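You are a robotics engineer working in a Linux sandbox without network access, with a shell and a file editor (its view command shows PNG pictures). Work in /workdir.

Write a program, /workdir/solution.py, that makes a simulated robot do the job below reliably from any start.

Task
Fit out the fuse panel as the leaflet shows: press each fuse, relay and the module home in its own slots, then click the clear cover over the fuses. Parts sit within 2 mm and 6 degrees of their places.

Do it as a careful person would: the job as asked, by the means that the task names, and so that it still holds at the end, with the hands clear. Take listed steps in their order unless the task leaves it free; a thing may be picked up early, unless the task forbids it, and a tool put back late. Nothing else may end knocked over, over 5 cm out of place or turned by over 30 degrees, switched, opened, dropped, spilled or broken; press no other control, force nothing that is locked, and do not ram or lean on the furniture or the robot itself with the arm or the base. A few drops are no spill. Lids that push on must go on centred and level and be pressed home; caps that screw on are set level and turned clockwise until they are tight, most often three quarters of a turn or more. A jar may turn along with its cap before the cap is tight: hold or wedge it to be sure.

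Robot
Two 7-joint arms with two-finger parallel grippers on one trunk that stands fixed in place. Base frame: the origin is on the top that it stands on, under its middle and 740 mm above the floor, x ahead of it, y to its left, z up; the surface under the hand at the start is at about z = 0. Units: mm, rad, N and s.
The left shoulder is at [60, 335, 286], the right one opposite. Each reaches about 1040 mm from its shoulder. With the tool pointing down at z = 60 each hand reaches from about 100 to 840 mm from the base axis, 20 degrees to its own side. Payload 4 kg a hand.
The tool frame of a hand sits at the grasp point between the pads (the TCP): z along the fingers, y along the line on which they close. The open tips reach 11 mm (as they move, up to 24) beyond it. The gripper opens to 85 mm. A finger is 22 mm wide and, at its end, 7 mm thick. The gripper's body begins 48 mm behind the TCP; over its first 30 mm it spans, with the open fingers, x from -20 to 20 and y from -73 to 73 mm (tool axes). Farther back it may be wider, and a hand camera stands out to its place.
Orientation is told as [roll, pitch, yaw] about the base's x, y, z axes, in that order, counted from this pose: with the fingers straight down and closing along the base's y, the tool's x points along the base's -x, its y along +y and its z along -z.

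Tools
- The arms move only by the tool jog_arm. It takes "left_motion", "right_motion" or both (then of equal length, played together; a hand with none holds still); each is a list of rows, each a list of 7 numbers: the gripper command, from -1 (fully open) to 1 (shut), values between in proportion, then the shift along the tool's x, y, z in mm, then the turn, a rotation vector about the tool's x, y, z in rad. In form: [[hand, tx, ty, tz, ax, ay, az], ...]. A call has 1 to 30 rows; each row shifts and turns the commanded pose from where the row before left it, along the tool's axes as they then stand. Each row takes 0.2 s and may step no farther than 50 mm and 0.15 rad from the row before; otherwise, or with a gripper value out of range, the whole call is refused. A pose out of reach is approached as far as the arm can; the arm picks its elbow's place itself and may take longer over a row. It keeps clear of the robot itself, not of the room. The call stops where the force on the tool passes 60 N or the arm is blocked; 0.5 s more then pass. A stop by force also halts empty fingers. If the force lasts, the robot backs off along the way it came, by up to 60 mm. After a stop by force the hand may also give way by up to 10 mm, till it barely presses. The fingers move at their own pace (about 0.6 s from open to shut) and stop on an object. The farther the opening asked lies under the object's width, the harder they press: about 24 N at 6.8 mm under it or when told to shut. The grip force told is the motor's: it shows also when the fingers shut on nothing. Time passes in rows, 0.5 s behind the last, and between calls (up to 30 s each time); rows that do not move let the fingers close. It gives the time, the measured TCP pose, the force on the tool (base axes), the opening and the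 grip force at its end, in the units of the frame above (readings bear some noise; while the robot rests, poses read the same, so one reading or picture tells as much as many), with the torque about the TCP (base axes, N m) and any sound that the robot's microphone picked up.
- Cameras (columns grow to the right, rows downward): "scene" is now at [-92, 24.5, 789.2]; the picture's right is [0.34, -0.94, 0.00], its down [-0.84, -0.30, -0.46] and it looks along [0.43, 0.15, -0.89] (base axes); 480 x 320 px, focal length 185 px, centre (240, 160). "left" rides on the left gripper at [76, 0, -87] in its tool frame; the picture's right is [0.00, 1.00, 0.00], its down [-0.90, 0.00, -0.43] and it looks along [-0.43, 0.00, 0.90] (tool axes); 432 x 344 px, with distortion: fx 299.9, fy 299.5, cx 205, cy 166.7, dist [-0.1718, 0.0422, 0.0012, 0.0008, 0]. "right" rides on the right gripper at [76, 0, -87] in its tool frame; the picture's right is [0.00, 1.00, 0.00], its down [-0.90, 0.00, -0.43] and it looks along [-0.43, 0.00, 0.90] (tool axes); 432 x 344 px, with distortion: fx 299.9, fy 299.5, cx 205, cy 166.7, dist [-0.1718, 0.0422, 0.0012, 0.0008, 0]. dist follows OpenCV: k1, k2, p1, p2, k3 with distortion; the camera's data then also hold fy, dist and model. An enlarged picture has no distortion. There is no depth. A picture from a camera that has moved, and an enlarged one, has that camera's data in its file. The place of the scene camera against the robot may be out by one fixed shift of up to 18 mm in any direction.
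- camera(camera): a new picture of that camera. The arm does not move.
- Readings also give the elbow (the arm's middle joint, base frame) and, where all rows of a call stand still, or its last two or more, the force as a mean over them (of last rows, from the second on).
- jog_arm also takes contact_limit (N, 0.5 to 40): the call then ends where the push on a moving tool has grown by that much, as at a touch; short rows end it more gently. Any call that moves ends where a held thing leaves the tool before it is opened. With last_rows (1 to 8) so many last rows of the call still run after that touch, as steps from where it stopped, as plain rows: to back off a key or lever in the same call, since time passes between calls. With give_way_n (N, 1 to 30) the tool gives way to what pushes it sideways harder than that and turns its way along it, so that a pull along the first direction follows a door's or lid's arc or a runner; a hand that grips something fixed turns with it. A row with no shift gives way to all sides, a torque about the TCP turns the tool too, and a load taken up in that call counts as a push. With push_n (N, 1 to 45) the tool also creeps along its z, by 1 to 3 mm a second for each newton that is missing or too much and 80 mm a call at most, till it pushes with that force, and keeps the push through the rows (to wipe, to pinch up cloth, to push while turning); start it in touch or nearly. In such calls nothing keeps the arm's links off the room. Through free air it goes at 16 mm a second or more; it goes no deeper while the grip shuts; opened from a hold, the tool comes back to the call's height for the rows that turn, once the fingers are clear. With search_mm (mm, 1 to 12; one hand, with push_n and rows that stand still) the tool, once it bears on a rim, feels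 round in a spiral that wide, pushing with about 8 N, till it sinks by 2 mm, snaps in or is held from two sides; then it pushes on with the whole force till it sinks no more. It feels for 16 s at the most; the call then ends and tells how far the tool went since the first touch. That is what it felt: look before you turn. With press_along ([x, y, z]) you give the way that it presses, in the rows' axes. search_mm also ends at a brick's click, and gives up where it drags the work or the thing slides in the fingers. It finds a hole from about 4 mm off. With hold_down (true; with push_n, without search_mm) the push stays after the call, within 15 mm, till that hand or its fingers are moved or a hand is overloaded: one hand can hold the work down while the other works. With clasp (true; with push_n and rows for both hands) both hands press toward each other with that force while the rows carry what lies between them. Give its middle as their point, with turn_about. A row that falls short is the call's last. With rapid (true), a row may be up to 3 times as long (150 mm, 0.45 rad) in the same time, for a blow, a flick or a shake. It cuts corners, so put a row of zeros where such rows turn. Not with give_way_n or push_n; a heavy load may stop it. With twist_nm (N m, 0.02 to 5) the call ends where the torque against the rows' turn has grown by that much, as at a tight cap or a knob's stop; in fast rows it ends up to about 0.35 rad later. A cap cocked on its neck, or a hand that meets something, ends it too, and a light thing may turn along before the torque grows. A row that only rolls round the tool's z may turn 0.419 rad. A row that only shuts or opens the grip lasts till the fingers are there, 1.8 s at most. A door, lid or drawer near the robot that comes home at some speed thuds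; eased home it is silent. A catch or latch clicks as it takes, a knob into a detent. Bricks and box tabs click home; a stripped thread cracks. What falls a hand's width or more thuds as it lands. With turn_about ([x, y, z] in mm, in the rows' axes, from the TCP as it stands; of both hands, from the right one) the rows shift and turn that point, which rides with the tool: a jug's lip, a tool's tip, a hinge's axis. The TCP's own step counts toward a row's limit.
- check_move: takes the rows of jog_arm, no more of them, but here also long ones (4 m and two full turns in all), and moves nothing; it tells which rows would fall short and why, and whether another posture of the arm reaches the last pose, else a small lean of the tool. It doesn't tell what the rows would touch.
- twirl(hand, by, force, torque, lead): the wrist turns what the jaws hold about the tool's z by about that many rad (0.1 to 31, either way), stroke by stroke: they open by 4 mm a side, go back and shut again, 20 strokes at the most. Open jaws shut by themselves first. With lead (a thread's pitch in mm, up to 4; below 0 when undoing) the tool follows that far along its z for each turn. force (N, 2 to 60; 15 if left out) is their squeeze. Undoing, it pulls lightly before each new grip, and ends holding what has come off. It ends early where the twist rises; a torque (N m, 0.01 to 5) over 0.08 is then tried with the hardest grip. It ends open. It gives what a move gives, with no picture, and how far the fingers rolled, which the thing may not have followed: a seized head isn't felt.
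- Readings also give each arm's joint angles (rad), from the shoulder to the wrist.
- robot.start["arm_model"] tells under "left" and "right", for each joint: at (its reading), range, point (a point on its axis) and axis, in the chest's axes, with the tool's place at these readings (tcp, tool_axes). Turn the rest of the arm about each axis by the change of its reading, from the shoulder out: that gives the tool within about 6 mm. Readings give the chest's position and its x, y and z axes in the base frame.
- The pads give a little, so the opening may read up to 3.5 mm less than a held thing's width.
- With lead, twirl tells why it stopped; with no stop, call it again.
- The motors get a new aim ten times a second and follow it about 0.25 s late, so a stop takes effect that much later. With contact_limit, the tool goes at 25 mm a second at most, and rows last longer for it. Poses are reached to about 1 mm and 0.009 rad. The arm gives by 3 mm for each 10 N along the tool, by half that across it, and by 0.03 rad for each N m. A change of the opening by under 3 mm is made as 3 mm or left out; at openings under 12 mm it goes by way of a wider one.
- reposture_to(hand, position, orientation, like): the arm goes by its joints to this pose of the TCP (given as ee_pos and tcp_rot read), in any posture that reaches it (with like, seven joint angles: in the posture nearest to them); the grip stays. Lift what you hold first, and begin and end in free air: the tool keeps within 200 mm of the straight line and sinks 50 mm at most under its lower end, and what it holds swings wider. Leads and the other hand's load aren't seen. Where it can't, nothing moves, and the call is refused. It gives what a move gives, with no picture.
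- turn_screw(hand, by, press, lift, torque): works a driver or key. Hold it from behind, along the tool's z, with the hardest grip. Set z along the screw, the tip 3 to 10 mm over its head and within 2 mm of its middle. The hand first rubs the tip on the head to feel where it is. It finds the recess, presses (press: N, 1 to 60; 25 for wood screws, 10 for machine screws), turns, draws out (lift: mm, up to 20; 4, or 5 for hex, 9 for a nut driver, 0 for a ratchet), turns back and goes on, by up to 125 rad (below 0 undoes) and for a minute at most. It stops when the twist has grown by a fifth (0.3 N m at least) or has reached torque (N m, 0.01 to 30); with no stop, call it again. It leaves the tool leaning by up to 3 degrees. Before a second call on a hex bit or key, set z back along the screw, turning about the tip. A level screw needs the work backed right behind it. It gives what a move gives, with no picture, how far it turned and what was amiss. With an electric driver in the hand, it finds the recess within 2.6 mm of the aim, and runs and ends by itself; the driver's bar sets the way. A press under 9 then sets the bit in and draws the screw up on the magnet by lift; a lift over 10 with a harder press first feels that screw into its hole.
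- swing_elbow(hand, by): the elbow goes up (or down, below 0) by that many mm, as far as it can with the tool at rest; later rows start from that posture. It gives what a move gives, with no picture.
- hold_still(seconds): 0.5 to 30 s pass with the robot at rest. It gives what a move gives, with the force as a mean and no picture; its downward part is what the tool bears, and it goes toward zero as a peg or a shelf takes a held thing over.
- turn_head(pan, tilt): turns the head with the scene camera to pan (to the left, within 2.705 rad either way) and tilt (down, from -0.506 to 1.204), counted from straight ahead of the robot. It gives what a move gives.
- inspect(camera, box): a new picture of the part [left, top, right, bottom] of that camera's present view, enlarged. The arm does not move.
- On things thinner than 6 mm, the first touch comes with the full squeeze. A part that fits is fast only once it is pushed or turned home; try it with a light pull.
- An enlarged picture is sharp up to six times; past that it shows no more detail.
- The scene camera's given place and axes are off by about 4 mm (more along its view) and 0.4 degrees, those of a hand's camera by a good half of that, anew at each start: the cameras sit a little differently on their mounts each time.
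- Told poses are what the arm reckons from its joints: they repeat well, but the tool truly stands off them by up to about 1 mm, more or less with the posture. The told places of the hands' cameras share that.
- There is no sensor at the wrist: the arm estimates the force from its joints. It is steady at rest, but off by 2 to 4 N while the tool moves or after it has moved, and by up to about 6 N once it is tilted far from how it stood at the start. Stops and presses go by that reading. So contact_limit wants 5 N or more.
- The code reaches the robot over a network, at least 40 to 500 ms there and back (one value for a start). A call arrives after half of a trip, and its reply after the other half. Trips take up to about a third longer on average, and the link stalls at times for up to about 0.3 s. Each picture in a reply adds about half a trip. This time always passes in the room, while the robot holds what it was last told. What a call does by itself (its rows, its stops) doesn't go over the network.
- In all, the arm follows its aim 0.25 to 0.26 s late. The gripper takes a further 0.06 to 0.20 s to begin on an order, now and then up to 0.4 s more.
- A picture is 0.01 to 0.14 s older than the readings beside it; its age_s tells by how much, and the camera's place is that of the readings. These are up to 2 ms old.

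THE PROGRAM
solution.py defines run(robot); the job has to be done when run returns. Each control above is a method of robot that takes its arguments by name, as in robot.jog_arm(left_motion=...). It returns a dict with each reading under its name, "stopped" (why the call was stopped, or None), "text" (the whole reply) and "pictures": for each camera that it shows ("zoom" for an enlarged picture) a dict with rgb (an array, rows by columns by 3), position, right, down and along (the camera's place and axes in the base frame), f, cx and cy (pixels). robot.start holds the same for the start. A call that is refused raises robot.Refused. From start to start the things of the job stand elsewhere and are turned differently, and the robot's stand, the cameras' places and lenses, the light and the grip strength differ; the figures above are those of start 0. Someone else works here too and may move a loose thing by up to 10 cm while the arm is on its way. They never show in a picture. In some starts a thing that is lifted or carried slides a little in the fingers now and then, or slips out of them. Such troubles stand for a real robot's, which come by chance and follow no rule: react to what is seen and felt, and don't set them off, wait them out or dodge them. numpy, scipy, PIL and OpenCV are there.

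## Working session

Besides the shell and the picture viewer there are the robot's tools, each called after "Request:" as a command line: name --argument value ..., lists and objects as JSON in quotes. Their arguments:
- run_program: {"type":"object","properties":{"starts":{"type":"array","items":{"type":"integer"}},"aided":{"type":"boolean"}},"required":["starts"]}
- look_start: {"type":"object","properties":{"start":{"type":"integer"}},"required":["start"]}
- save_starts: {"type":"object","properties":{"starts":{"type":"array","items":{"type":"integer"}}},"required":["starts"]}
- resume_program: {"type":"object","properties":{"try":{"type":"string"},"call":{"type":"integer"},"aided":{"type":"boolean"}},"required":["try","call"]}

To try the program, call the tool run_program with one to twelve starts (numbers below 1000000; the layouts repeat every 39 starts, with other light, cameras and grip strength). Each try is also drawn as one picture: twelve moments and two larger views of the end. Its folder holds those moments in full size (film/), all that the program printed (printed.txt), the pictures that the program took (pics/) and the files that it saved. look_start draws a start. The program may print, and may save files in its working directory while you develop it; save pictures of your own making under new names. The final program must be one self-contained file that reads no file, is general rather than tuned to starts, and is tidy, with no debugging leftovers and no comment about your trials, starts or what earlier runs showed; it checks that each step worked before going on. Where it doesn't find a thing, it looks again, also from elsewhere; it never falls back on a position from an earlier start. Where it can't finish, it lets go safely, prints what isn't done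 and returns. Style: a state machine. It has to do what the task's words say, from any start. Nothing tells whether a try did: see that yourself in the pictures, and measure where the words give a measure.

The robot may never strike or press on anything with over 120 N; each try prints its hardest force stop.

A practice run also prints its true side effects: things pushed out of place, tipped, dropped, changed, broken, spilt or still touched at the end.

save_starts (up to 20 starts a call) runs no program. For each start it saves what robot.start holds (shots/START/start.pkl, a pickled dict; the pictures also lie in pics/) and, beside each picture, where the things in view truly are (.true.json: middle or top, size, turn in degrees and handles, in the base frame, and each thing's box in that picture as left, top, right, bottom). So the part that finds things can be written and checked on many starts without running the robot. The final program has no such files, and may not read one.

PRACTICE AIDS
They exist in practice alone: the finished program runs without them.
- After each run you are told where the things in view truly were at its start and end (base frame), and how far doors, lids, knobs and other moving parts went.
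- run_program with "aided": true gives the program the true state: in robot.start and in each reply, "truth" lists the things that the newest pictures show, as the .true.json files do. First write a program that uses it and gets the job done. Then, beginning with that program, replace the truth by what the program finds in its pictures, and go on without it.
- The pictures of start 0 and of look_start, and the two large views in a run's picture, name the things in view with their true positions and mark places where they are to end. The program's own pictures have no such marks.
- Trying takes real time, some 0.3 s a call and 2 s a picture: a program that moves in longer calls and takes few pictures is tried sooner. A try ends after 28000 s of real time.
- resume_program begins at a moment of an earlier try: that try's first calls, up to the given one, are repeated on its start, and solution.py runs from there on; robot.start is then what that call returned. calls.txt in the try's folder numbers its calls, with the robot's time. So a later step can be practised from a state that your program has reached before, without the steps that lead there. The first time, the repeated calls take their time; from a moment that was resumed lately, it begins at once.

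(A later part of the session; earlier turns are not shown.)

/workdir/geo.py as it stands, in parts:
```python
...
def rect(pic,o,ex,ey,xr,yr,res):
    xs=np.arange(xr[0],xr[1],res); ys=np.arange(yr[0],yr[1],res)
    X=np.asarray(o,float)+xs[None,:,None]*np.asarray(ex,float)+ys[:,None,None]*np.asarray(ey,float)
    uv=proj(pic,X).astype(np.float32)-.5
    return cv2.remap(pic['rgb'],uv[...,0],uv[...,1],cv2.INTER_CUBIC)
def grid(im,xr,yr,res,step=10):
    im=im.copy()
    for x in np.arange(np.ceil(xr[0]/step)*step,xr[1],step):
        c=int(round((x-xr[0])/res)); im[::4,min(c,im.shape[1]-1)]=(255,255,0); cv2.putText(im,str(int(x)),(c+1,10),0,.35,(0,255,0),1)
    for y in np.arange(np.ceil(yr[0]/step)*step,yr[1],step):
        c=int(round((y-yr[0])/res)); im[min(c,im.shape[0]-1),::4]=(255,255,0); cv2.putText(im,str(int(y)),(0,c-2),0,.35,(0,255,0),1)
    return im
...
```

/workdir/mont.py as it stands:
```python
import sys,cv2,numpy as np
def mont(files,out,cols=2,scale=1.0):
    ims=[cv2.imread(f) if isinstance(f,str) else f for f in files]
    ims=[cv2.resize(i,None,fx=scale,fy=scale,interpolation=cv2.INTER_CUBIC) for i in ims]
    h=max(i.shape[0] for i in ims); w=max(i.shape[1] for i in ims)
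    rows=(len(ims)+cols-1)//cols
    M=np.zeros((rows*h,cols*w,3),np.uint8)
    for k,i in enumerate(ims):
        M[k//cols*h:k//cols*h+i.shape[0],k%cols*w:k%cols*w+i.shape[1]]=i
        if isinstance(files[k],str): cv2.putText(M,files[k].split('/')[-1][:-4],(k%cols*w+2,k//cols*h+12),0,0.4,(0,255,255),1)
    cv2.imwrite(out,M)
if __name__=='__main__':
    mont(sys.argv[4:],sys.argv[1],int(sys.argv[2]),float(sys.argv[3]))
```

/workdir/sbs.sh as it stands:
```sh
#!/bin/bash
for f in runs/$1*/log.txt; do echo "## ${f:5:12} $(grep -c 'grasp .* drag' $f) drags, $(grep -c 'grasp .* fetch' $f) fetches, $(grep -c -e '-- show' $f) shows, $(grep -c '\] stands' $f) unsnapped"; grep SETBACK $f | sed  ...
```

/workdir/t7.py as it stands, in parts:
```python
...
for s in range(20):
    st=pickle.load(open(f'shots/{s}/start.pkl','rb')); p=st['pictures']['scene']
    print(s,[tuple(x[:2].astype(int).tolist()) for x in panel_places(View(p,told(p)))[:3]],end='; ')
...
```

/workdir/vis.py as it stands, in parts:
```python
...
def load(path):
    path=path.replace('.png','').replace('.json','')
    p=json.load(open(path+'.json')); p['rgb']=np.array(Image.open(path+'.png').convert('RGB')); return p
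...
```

View /workdir/v/a.png

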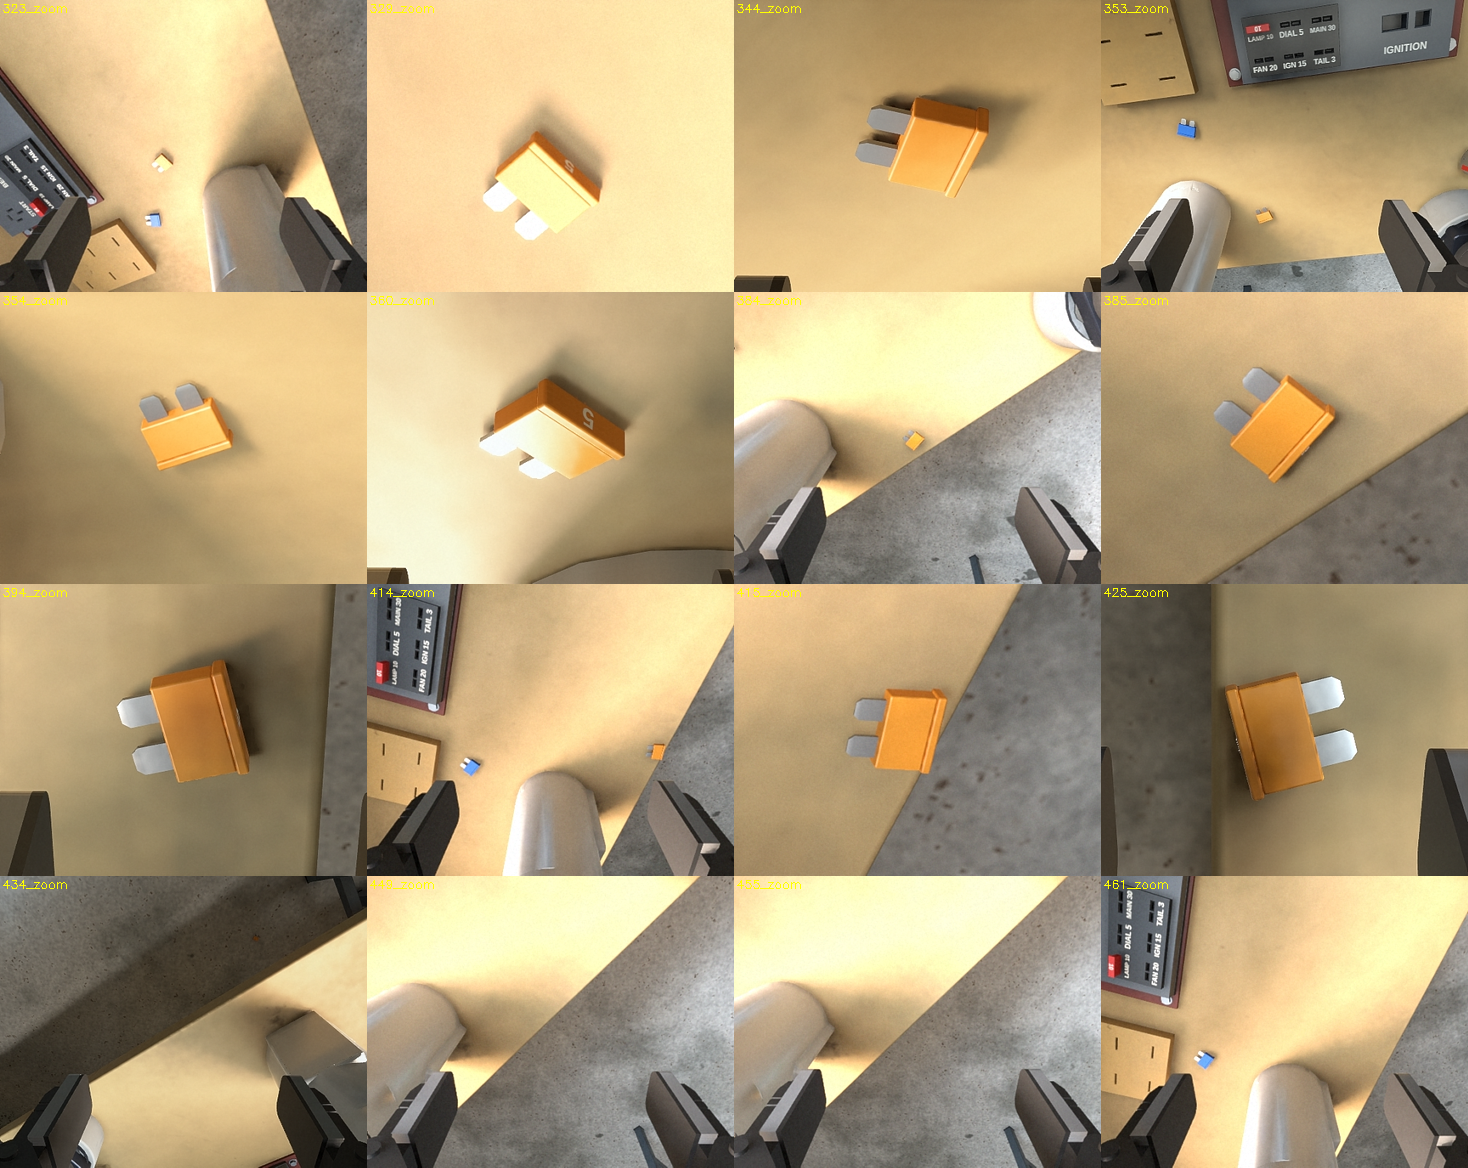

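```bash
cd /workdir && cat src/40_models.py | sed -n 60,193p; cat build.sh ed.py; cat devlog.py
```

```text
RELAY = Kind(relay_shape(), (28, 28, 26), 11, np.arange(4) * PI / 2, 10.5, 13, 5.5)
FLASHER = Kind(flasher_shape(), (30, 30, 34), 11, np.arange(12) * PI / 6, 14, 17, 5.5)
MODULE = Kind(module_shape(), (24, 58, 44), 11, [0, PI], 20, 20, 5.5)
COVER = Kind(cover_shape(), (55.6, 87.6, 35), 0, [0], 0, 10, 4.0)
RIB_SIZE = np.array([8.0, 48.0, 12.0])

Step = collections.namedtuple("Step", "name kind colour seat")

# The leaflet's steps in their order, with the seats in the panel's frame.
LEAFLET = (
    Step("red fuse (LAMP 10)", FUSE, "red", (-14, 72, BLOCK_TOP)),
    Step("orange fuse (DIAL 5)", FUSE, "orange", (-14, 45, BLOCK_TOP)),
    Step("green fuse (MAIN 30)", FUSE, "green", (-14, 18, BLOCK_TOP)),
    Step("yellow fuse (FAN 20)", FUSE, "yellow", (-40, 72, BLOCK_TOP)),
    Step("blue fuse (IGN 15)", FUSE, "blue", (-40, 45, BLOCK_TOP)),
    Step("purple fuse (TAIL 3)", FUSE, "purple", (-40, 18, BLOCK_TOP)),
    Step("black relay (START)", RELAY, "grey", (33, 72, PANEL_TOP)),
    Step("blue relay (BEAM)", RELAY, "blue", (33, 26, PANEL_TOP)),
    Step("black relay (HORN)", RELAY, "grey", (33, -20, PANEL_TOP)),
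    Step("ignition module", MODULE, "orange", (-25, -56, PANEL_TOP)),
    Step("flasher relay", FLASHER, "grey", (33, -70, PANEL_TOP)),
    Step("fuse cover", COVER, "grey", (*BLOCK_PLACE, PANEL_TOP)),
)


def colours_of(kind):
    return {step.colour for step in LEAFLET if step.kind is kind}


def panel_shape():
    """The panel with the mouths of its slots; its frame lies on the bench under its middle, x toward the relays."""
    shape = Shape(2.0).box(120, 192, 4, PANEL_TOP).box(50, 82, PANEL_TOP, BLOCK_TOP, *BLOCK_PLACE)
    shape.samples[shape.samples[:, 2] < PANEL_TOP - 0.1, 14] = 0
    shape.box(127, 226, 0, 4, radius=1.0, weight=0.1)
    for _, kind, _, (x, y, z) in LEAFLET:
        blades = {FUSE: FUSE_BLADES, RELAY: RELAY_BLADES, FLASHER: FLASHER_BLADES}.get(kind, ())
        wide, narrow = (8.0, 3.6) if kind is FUSE else (8.85, 3.3)
        for blade_x, blade_y, across in blades:
            size = (wide, narrow) if across is X else (narrow, wide)
            shape.mark(*size, z, x + blade_x, y + blade_y, key=True)
        for plug_y, width in MODULE_PLUGS if kind is MODULE else ():
            shape.mark(13.1, width + 2.3, z, x, y + plug_y, key=True)
    return shape


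def fixture_shape():
    """The panel, its bolts and the three wooden holders beside it."""
    shape = Shape(3.0).box(120, 192, 4, PANEL_TOP).box(50, 82, PANEL_TOP, BLOCK_TOP, *BLOCK_PLACE).box(127, 226, 0, 4)
    for x, y in itertools.product((-51, 51), (-104.5, 104.5)):
        shape.box(10, 10, 4, 9, x, y)
    return shape.box(108, 108, 0, 14, -10, -200).box(52, 88, 0, 14, 103, -190).box(116, 96, 0, 14, -6, 195)


def surroundings_shape():
    """The room to keep out of, in the panel's frame: the wire spool, the gearbox station and the window."""
    shape = Shape(12.0).cone(75, 75, 0, 125, 335, 420).box(32, 84, 0, 116, 168, -490).box(50, 110, 0, 25, 168, -490)
    for radius, x, y in ((24, 38, -390), (20, 83, -455), (27, -7, -460)):
        shape.cone(radius, radius, 0, 20, x, y)
    shape.spacing = 2000.0
    return shape.box(300, 520, 0, 25, 90, -775).box(220, 460, 0, 270, 350, -680).box(100, 2400, 0, 900, 480)


def feet_shape():
    """The feet of the head's post and of the two arms."""
    return Shape(10.0).cone(51, 51, -200, 400).cone(46, 46, -200, 400, 60, 330).cone(46, 46, -200, 400, 60, -330)


def leaflet_shape():
    """The leaning sheet; its frame lies in the middle of its foot, x toward its back."""
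    return Shape(8.0).solid(rectangle(200, 420, 0, x=100), rectangle(4, 420, 265, x=137))


PANEL, FIXTURE, SURROUNDINGS = panel_shape(), fixture_shape(), surroundings_shape()
BENCH_TOP, FEET, SHEET = Shape(2000.0).box(3000, 3000, -50, 0), feet_shape(), leaflet_shape()


# ------------------------------------------------------------------------------------------------------ the gripper

PAD_HALF, PAD_ROUND = 11.0, 5.2
CAMERA_MOUNT = frame((76, 0, -87), Y, (-0.4302, 0, 0.9027))


def tip_depth(opening):
    """How far the fingertips reach beyond the TCP."""
    return np.sqrt(58.1 ** 2 - (opening / 2 - 5.2) ** 2) - 33.5


def fingertip(opening, lean, onto=16):
    """The tool's pose in a frame that lies under its lowest point, z down, when it leans about its closing line. The
    frame moves from the pads' middle toward their lower corner by `onto` mm for each rad of lean."""
    foot = np.clip(-onto * lean, -PAD_HALF, PAD_HALF)
    overhang = (PAD_HALF - abs(foot)) * abs(np.sin(lean))
    return shift(z=-overhang) @ turn(Y, lean) @ shift(-foot, 0, -tip_depth(opening))


def add_hand(shape, opening):
    """Adds the pads' backings, the knuckles, the gripper's body, the camera and the wrist."""
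    tip = tip_depth(opening)
    shape.spacing = 4.0
    for side in (-1, 1):
        shape.box(15, 7.5, tip - 37.5, tip - 6, y=side * (opening / 2 + 10.4), weight=0)
        shape.box(39, 28, tip - 62, tip - 35, y=side * (opening / 2 + 17), weight=0)
    shape.spacing = 12.0
    shape.box(40, 132, -85, -48, weight=0).box(76, 76, -150, -78, weight=0).box(88, 88, -330, -150, weight=0)
    return shape


@functools.lru_cache(maxsize=64)
def pad_shape(opening):
    """The hand as a camera sees it: only the pads have edges to be fitted."""
    tip, shape = tip_depth(opening), Shape(1.2)
    arc = [(PAD_HALF + PAD_ROUND * (np.cos(a) - 1), tip + PAD_ROUND * (np.sin(a) - 1))
           for a in np.linspace(0, PI / 2, 7)]
    outline = [(PAD_HALF, tip - 37.45)] + arc + [(-x, z) for x, z in arc[::-1]] + [(-PAD_HALF, tip - 37.45)]
    for side, layer in itertools.product((-1, 1), ((0.1, 1.6), (1.6, 6.7))):
        shape.solid(*([(x, side * (opening / 2 + depth), z) for x, z in outline] for depth in layer), smooth=True)
    heel = shape.samples[:, 2] < tip - 37.4
    shape.samples[heel, 13] = 0
    shape.samples[heel & (shape.samples[:, 0] < PAD_HALF - 0.1), 14] = 0
    return add_hand(shape, opening)


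@functools.lru_cache(maxsize=64)
def hand_shape(opening, trim=0.0):
    """The room that the hand takes up, with its fingertips shorter by `trim`."""
    tip, shape = tip_depth(opening), Shape(2.0)
    for side in (-1, 1):
        shape.box(2 * PAD_HALF, 6.7, tip - 37.45, tip - trim, y=side * (opening / 2 + 3.35))
    return add_hand(shape, opening)


@functools.lru_cache(maxsize=64)
def whole_hand_shape(opening, trim=0.0):
    return copy.deepcopy(hand_shape(opening, trim)).box(66, 50, -128, -72, x=68)
#!/bin/bash
cd /workdir; cat src/*.py > core.py
def sub(path,*pairs):
    path='/workdir/'+path
    s=open(path).read()
    for a,b in zip(pairs[::2],pairs[1::2]):
        assert s.count(a)==1,(path,a,s.count(a))
        s=s.replace(a,b)
    open(path,'w').write(s)
def between(path,a,b,new):
    """replaces from the start of a up to the start of b (None: end)"""
    path='/workdir/'+path
    s=open(path).read(); assert s.count(a)==1,(a,s.count(a)); i=s.index(a); j=len(s) if b is None else s.index(b,i+1)
    open(path,'w').write(s[:i]+new+s[j:])
"""dev logging: Wrap(robot), note(), log()"""
import core,pickle,numpy as np,cv2,time,traceback
from vis import overlay,mont,vec
class Wrap:
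    def __init__(s,r): s.r=r; s.start=r.start; s.Refused=r.Refused; s.n=0; s.last=None; s.truth={}; s.see(r.start); ROB.append(s)
    def see(s,r):
        for t in r.get('truth') or []:
            k=t['name']
            if k=='black relay':
                o=[n for n in s.truth if n.startswith(k)]
                near=[n for n in o if np.hypot(*np.subtract(s.truth[n]['centre'],t['centre'])[:2])<20]
                k=near[0] if near else k+str(len(o))
            s.truth[k]=t
    def __getattr__(s,k):
        f=getattr(s.r,k)
        def g(**kw):
            r=f(**kw); s.n+=1; s.last=r
            if r['pictures']: s.see(r)
            for p in r['pictures'].values(): p['rgb']=np.ascontiguousarray(p['rgb']); PICS.append((s.n+1,p['rgb'])); del PICS[:-12]
            if k=='jog_arm':
                t=r['text']; extra=[l for l in t.split('\n') if not l.startswith(('left','right','time_s','chest','head'))]
                if extra: log('   >',' | '.join(extra)[:260])
            return r
        return g
PICS=[]; DUMP=open('views.pkl','wb'); SH=[]; ROB=[]; LOG=open('log.txt','w'); VIEWS=[]
def log(*a):
    a=[round(float(x),2) if isinstance(x,(float,np.floating)) else x for x in a]
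    print(f'[{ROB[0].n}]' if ROB else '',*a,file=LOG,flush=True)
def note(text,fit,view,shape,ref=None):
    log(text,f'#{len(SH)} s={fit.score:.2f} k={fit.key_score:.2f}',vec(fit.pose) if ref is None else vec(core.inverse(ref)@fit.pose))
    n=[n for n,r in PICS if r is view.rgb]
    pickle.dump(dict(i=len(SH),text=text,pic=n[0] if n else None,camera=view.camera,blockers=[(name_of(b),w) for b,w in view.blockers],shape=name_of(shape),pose=fit.pose),DUMP); DUMP.flush()
    SH.append(overlay(view,[(shape,fit.pose)],1.0,f'{len(SH)} {text} {fit.score:.2f}'))
    cv2.imwrite(f'n{len(SH)-1:03d}.jpg',SH[-1],[1,88]); SH[-1]=None
def name_of(b):
    for k,v in vars(core).items():
        if v is b: return k
        if isinstance(v,core.Kind) and v.shape is b: return k+'.shape'
    return 'hand_shape(%.1f)'%max(0,2*np.abs(b.corners[:,1]).min())
def show(view,items,text=''):
    SH.append(overlay(view,items,1.0,f'{len(SH)} {text}')); cv2.imwrite(f'n{len(SH)-1:03d}.jpg',SH[-1],[1,88])
core.log,core.note,core.vec,core.show=log,note,vec,show
core.print=lambda t: print(t) if t.startswith(('Not done','The fuse')) else None
core.Hand.force=property(lambda s: np.array(s.readings[s.name+"_ft_force"],float))
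```

```bash
cd /workdir && grep -H "drag " runs/0[345]*/log.txt | sed 's/runs\///' | head -80; cat fake.py; cat ov.sh sq.sh lg.sh
```

```text
030_start39/log.txt:[310] grasp right drag 9 0 0.0 0.0
030_start39/log.txt:[316] drag [-32.34 -13.39   0.  ]
030_start40/log.txt:[624] grasp right drag 9.5 0 0.0 0.0
030_start40/log.txt:[630] drag [26.79 64.67  0.  ]
030_start44/log.txt:[205] grasp left drag 9 0 0.0 0.0
030_start44/log.txt:[211] drag [ 0. 60.  0.]
030_start46/log.txt:[347] grasp left drag 9 0 0.0 0.0
030_start46/log.txt:[353] drag [15.  0.  0.]
030_start46/log.txt:[745] grasp left drag 9.3 0 0.0 0.0
030_start46/log.txt:[751] drag [35.  0.  0.]
030_start49/log.txt:[818] grasp right drag 10.5 0 0.0 0.0
030_start49/log.txt:[834] grasp right drag 9.3 0 0.0 0.0
030_start50/log.txt:[336] grasp left drag 10.3 0 0.0 0.0
030_start50/log.txt:[353] grasp left drag 9.3 0 0.0 0.0
030_start50/log.txt:[370] grasp left drag 9.3 0 0.0 0.0
030_start50/log.txt:[387] grasp left drag 9.3 0 0.0 0.0
030_start50/log.txt:[404] grasp left drag 9.3 0 0.0 0.0
030_start50/log.txt:[463] grasp left drag 10.3 0 0.0 0.0
030_start50/log.txt:[930] grasp left drag 10.3 0 0.0 0.0
030_start50/log.txt:[974] grasp left drag 10.3 0 0.0 0.0
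030_start55/log.txt:[86] grasp right drag 9 0 0.0 0.0
030_start55/log.txt:[92] drag [-15.   0.   0.]
031_start49/log.txt:[334] grasp right drag 9 0 0.0 0.0
031_start49/log.txt:[340] drag [ 0. 40.  0.]
031_start49/log.txt:[348] grasp right drag 9.3 0 0.0 0.0
031_start49/log.txt:[354] drag [ 32.34 -13.39   0.  ]
031_start51/log.txt:[110] grasp right drag 9 0 0.0 0.0
031_start51/log.txt:[116] drag [27.72 11.48  0.  ]
031_start51/log.txt:[173] grasp right drag 9.3 0 0.0 0.0
031_start51/log.txt:[179] drag [20.  0.  0.]
031_start51/log.txt:[231] grasp right drag 9 0 0.0 0.0
031_start51/log.txt:[237] drag [20.  0.  0.]
031_start51/log.txt:[1087] grasp right drag 10.3 0 0.0 0.0
031_start51/log.txt:[1240] grasp left drag 9 0 0.0 0.0
031_start53/log.txt:[333] grasp right drag 9 0 0.0 0.0
031_start53/log.txt:[339] drag [15.  0.  0.]
031_start53/log.txt:[709] grasp left drag 9 0 0.0 0.0
031_start53/log.txt:[715] drag [-10.61  10.61   0.  ]
031_start53/log.txt:[1354] grasp left drag 9 0 0.0 0.0
031_start54/log.txt:[389] grasp right drag 9.5 0 0.0 0.0
031_start54/log.txt:[395] drag [ -0. -50.   0.]
031_start55/log.txt:[86] grasp right drag 9 0 0.0 0.0
031_start55/log.txt:[92] drag [ 35.36 -35.36   0.  ]
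031_start55/log.txt:[367] grasp right drag 9.5 0 0.0 0.0
031_start55/log.txt:[373] drag [ 26.79 -64.67   0.  ]
032_start90/log.txt:[128] grasp right drag 9.3 0 0.0 0.0
032_start90/log.txt:[134] drag [18.48 -7.65  0.  ]
032_start92/log.txt:[1019] grasp right drag 9 0 0.0 0.0
032_start92/log.txt:[1025] drag [15.  0.  0.]
032_start92/log.txt:[1043] grasp right drag 9 0 0.0 0.0
032_start92/log.txt:[1049] drag [15.  0.  0.]
032_start92/log.txt:[1067] grasp right drag 9 0 0.0 0.0
032_start92/log.txt:[1073] drag [15.  0.  0.]
032_start92/log.txt:[1127] grasp right drag 9 0 0.0 0.0
032_start92/log.txt:[1133] drag [15.  0.  0.]
037_start20/log.txt:[223] grasp right drag 9.3 0 0.0 0.0
037_start20/log.txt:[230] drag [35.  0.  0.]
037_start20/log.txt:[238] grasp right drag 9.3 0 0.0 0.0
037_start20/log.txt:[244] drag [64.67 26.79  0.  ]
037_start20/log.txt:[257] grasp right drag 9.3 0 0.0 0.0
037_start20/log.txt:[263] drag [-13.86  -5.74   0.  ]
037_start20/log.txt:[271] grasp right drag 9.3 0 0.0 0.0
037_start20/log.txt:[277] drag [13.86 -5.74  0.  ]
037_start20/log.txt:[285] grasp right drag 9 0 0.0 0.0
037_start20/log.txt:[291] drag [60.05 24.87  0.  ]
037_start20/log.txt:[304] grasp right drag 9.3 0 0.0 0.0
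037_start20/log.txt:[311] drag [50.81 21.05  0.  ]
037_start20/log.txt:[324] grasp right drag 9.3 0 0.0 0.0
037_start20/log.txt:[330] drag [50.  0.  0.]
037_start20/log.txt:[338] grasp right drag 9.3 0 0.0 0.0
037_start20/log.txt:[344] drag [41.57 17.22  0.  ]
037_start21/log.txt:[134] grasp left drag 9 0 0.0 0.0
037_start21/log.txt:[140] drag [20.  0.  0.]
037_start21/log.txt:[636] grasp left drag 14.1 0 0.0 0.0
037_start21/log.txt:[642] drag [ 0. 80.  0.]
037_start23/log.txt:[335] grasp left drag 9.6 0 0.0 0.0
037_start23/log.txt:[341] drag [46.19 19.13  0.  ]
037_start23/log.txt:[508] grasp right drag 9.5 0 0.0 0.0
037_start23/log.txt:[514] drag [55.43 22.96  0.  ]
037_start25/log.txt:[757] grasp left drag 9 0 0.0 0.0
import pickle,core,numpy as np
from core import *
from vis import vec
core.log=lambda *a:None; core.note=lambda *a:None; core.vec=vec
class Fake:
    class Refused(Exception): pass
    def __init__(s,n=2): s.start=pickle.load(open(f'/workdir/shots/{n}/start.pkl','rb'))
    def check_move(s,**k): return {'text':''}
def job(px,py,n=2):
    j=Job(Fake(n)); j.bench.panel=shift(px,py); j.bench.sheet=shift(px+236,py)
    for h in j.hands: h.sighted=h.rest; j.readings[h.name+'_joint angles']=[0]*7
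    return j
#!/bin/bash
grep '=====\|SETBACK\|grasp \|\] drag' runs/$1/log.txt | grep -v -e '] -- ' | cut -c1-100 | awk '{printf "%s | ", $0} END{print ""}' | sed 's/===== /\n/g; s/ ([A-Z 0-9]*)//g; s/ [0-9.]* [0-9.]* [0-9.]* |/ |/g' | cut -c1-220
./sbs.sh $1 | uniq -f1 -c | cut -c1-150 | sed 's/the \(left\|right\) hand did not get where it was sent (stopped in row [0-9]* (\(left\|right\) hand): the held.*/DROP/' | awk '{$1=$1};1' | grep -v DROP
#!/bin/bash
# lg.sh run from to [extra-exclude]
awk -v a=${2:-0} -v b=${3:-999999} '{n=substr($1,2)+0; if(n>=a&&n<=b)print}' runs/$1/log.txt | grep -v -E "^\[[0-9]*\] (--|no )|force on the tool changed|> heard${4:+|$4}" | sed -e 's/  */ /g; s/\[ /[/g' | cut -c1-170
```

```bash
cd /workdir && ls shots | sort -n | tr '\n' ' '; cat geo.py | head -30; python - <<'E'
import json,glob,re
# panel places from the runs' end truth
import collections
for d in sorted(glob.glob('shots/*'),key=lambda d:int(d.split('/')[1]))[:45]:
    r=None
    for f in glob.glob(d+'/pics/*.true.json'):
        t=json.load(open(f)); t=t if isinstance(t,list) else t.get('things',t)
        for x in t:
            if x['name']=='input shaft': r=x.get('centre') or x.get('middle')
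    print(d.split('/')[1],r and (r[0]-168,r[1]+463),end='; ')
E
```

```text
0 1 2 3 4 5 6 7 8 9 10 11 12 13 14 15 16 17 18 19 24 26 65 92 118 157 import numpy as np,cv2,pickle
def proj(pic,X):
    d=np.asarray(X,float)-pic['position']; z=d@pic['along']
    return np.stack([pic['cx']+pic['f']*(d@pic['right'])/z,pic['cy']+pic['f']*(d@pic['down'])/z],-1)
def ray(pic,u,v):
    d=pic['along']+pic['right']*(u-pic['cx'])/pic['f']+pic['down']*(v-pic['cy'])/pic['f']; return d/np.linalg.norm(d)
def onz(pic,u,v,z):
    d=ray(pic,u,v); return pic['position']+d*(z-pic['position'][2])/d[2]
def rect(pic,o,ex,ey,xr,yr,res):
    xs=np.arange(xr[0],xr[1],res); ys=np.arange(yr[0],yr[1],res)
    X=np.asarray(o,float)+xs[None,:,None]*np.asarray(ex,float)+ys[:,None,None]*np.asarray(ey,float)
    uv=proj(pic,X).astype(np.float32)-.5
    return cv2.remap(pic['rgb'],uv[...,0],uv[...,1],cv2.INTER_CUBIC)
def grid(im,xr,yr,res,step=10):
    im=im.copy()
    for x in np.arange(np.ceil(xr[0]/step)*step,xr[1],step):
        c=int(round((x-xr[0])/res)); im[::4,min(c,im.shape[1]-1)]=(255,255,0); cv2.putText(im,str(int(x)),(c+1,10),0,.35,(0,255,0),1)
    for y in np.arange(np.ceil(yr[0]/step)*step,yr[1],step):
        c=int(round((y-yr[0])/res)); im[min(c,im.shape[0]-1),::4]=(255,255,0); cv2.putText(im,str(int(y)),(0,c-2),0,.35,(0,255,0),1)
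    return im
def tri(obs):
    A=np.zeros((3,3)); b=np.zeros(3)
    for pic,u,v in obs:
        d=ray(pic,u,v); M=np.eye(3)-np.outer(d,d); A+=M; b+=M@pic['position']
    return np.linalg.solve(A,b)
0 (274.0, 138.0); 1 (274.0, 138.0); 2 (274.0, 338.0); 3 (274.0, 338.0); 4 (224.0, 88.0); 5 (224.0, 88.0); 6 (274.0, 338.0); 7 (224.0, -212.0); 8 (274.0, 138.0); 9 (274.0, 138.0); 10 (274.0, 138.0); 11 (274.0, 338.0); 12 (224.0, 188.0); 13 (274.0, 338.0); 14 (274.0, 138.0); 15 (274.0, 138.0); 16 (274.0, 238.0); 17 (274.0, 138.0); 18 (274.0, 138.0); 19 (274.0, 138.0); 24 (274.0, 338.0); 26 (224.0, 88.0); 65 (224.0, 88.0); 92 (274.0, 138.0); 118 (274.0, 138.0); 157 None; 
```

```bash
cd /workdir && python - <<'E'
import pickle,numpy as np,cv2
from geo import *
from mont import mont
ims=[]
for s,(px,py) in {0:(274,138),2:(274,338),4:(224,88),7:(224,-212),12:(224,188),16:(274,238)}.items():
    p=pickle.load(open(f'shots/{s}/start.pkl','rb'))['pictures']['scene']
    p={k:(np.array(v) if isinstance(v,list) else v) for k,v in p.items()}
    xr,yr=(-450,550),(-800,900)
    im=rect(p,(px,py,0),(1,0,0),(0,1,0),xr,yr,3.0)
    im=grid(np.ascontiguousarray(im[...,::-1]),xr,yr,3.0,200)
    cv2.putText(im,f'{s} {px},{py}',(100,560),0,.5,(0,0,255),2)
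    ims.append(im)
mont(ims,'v/a.png',3,1.4)
E
```

```text
(no output)
```

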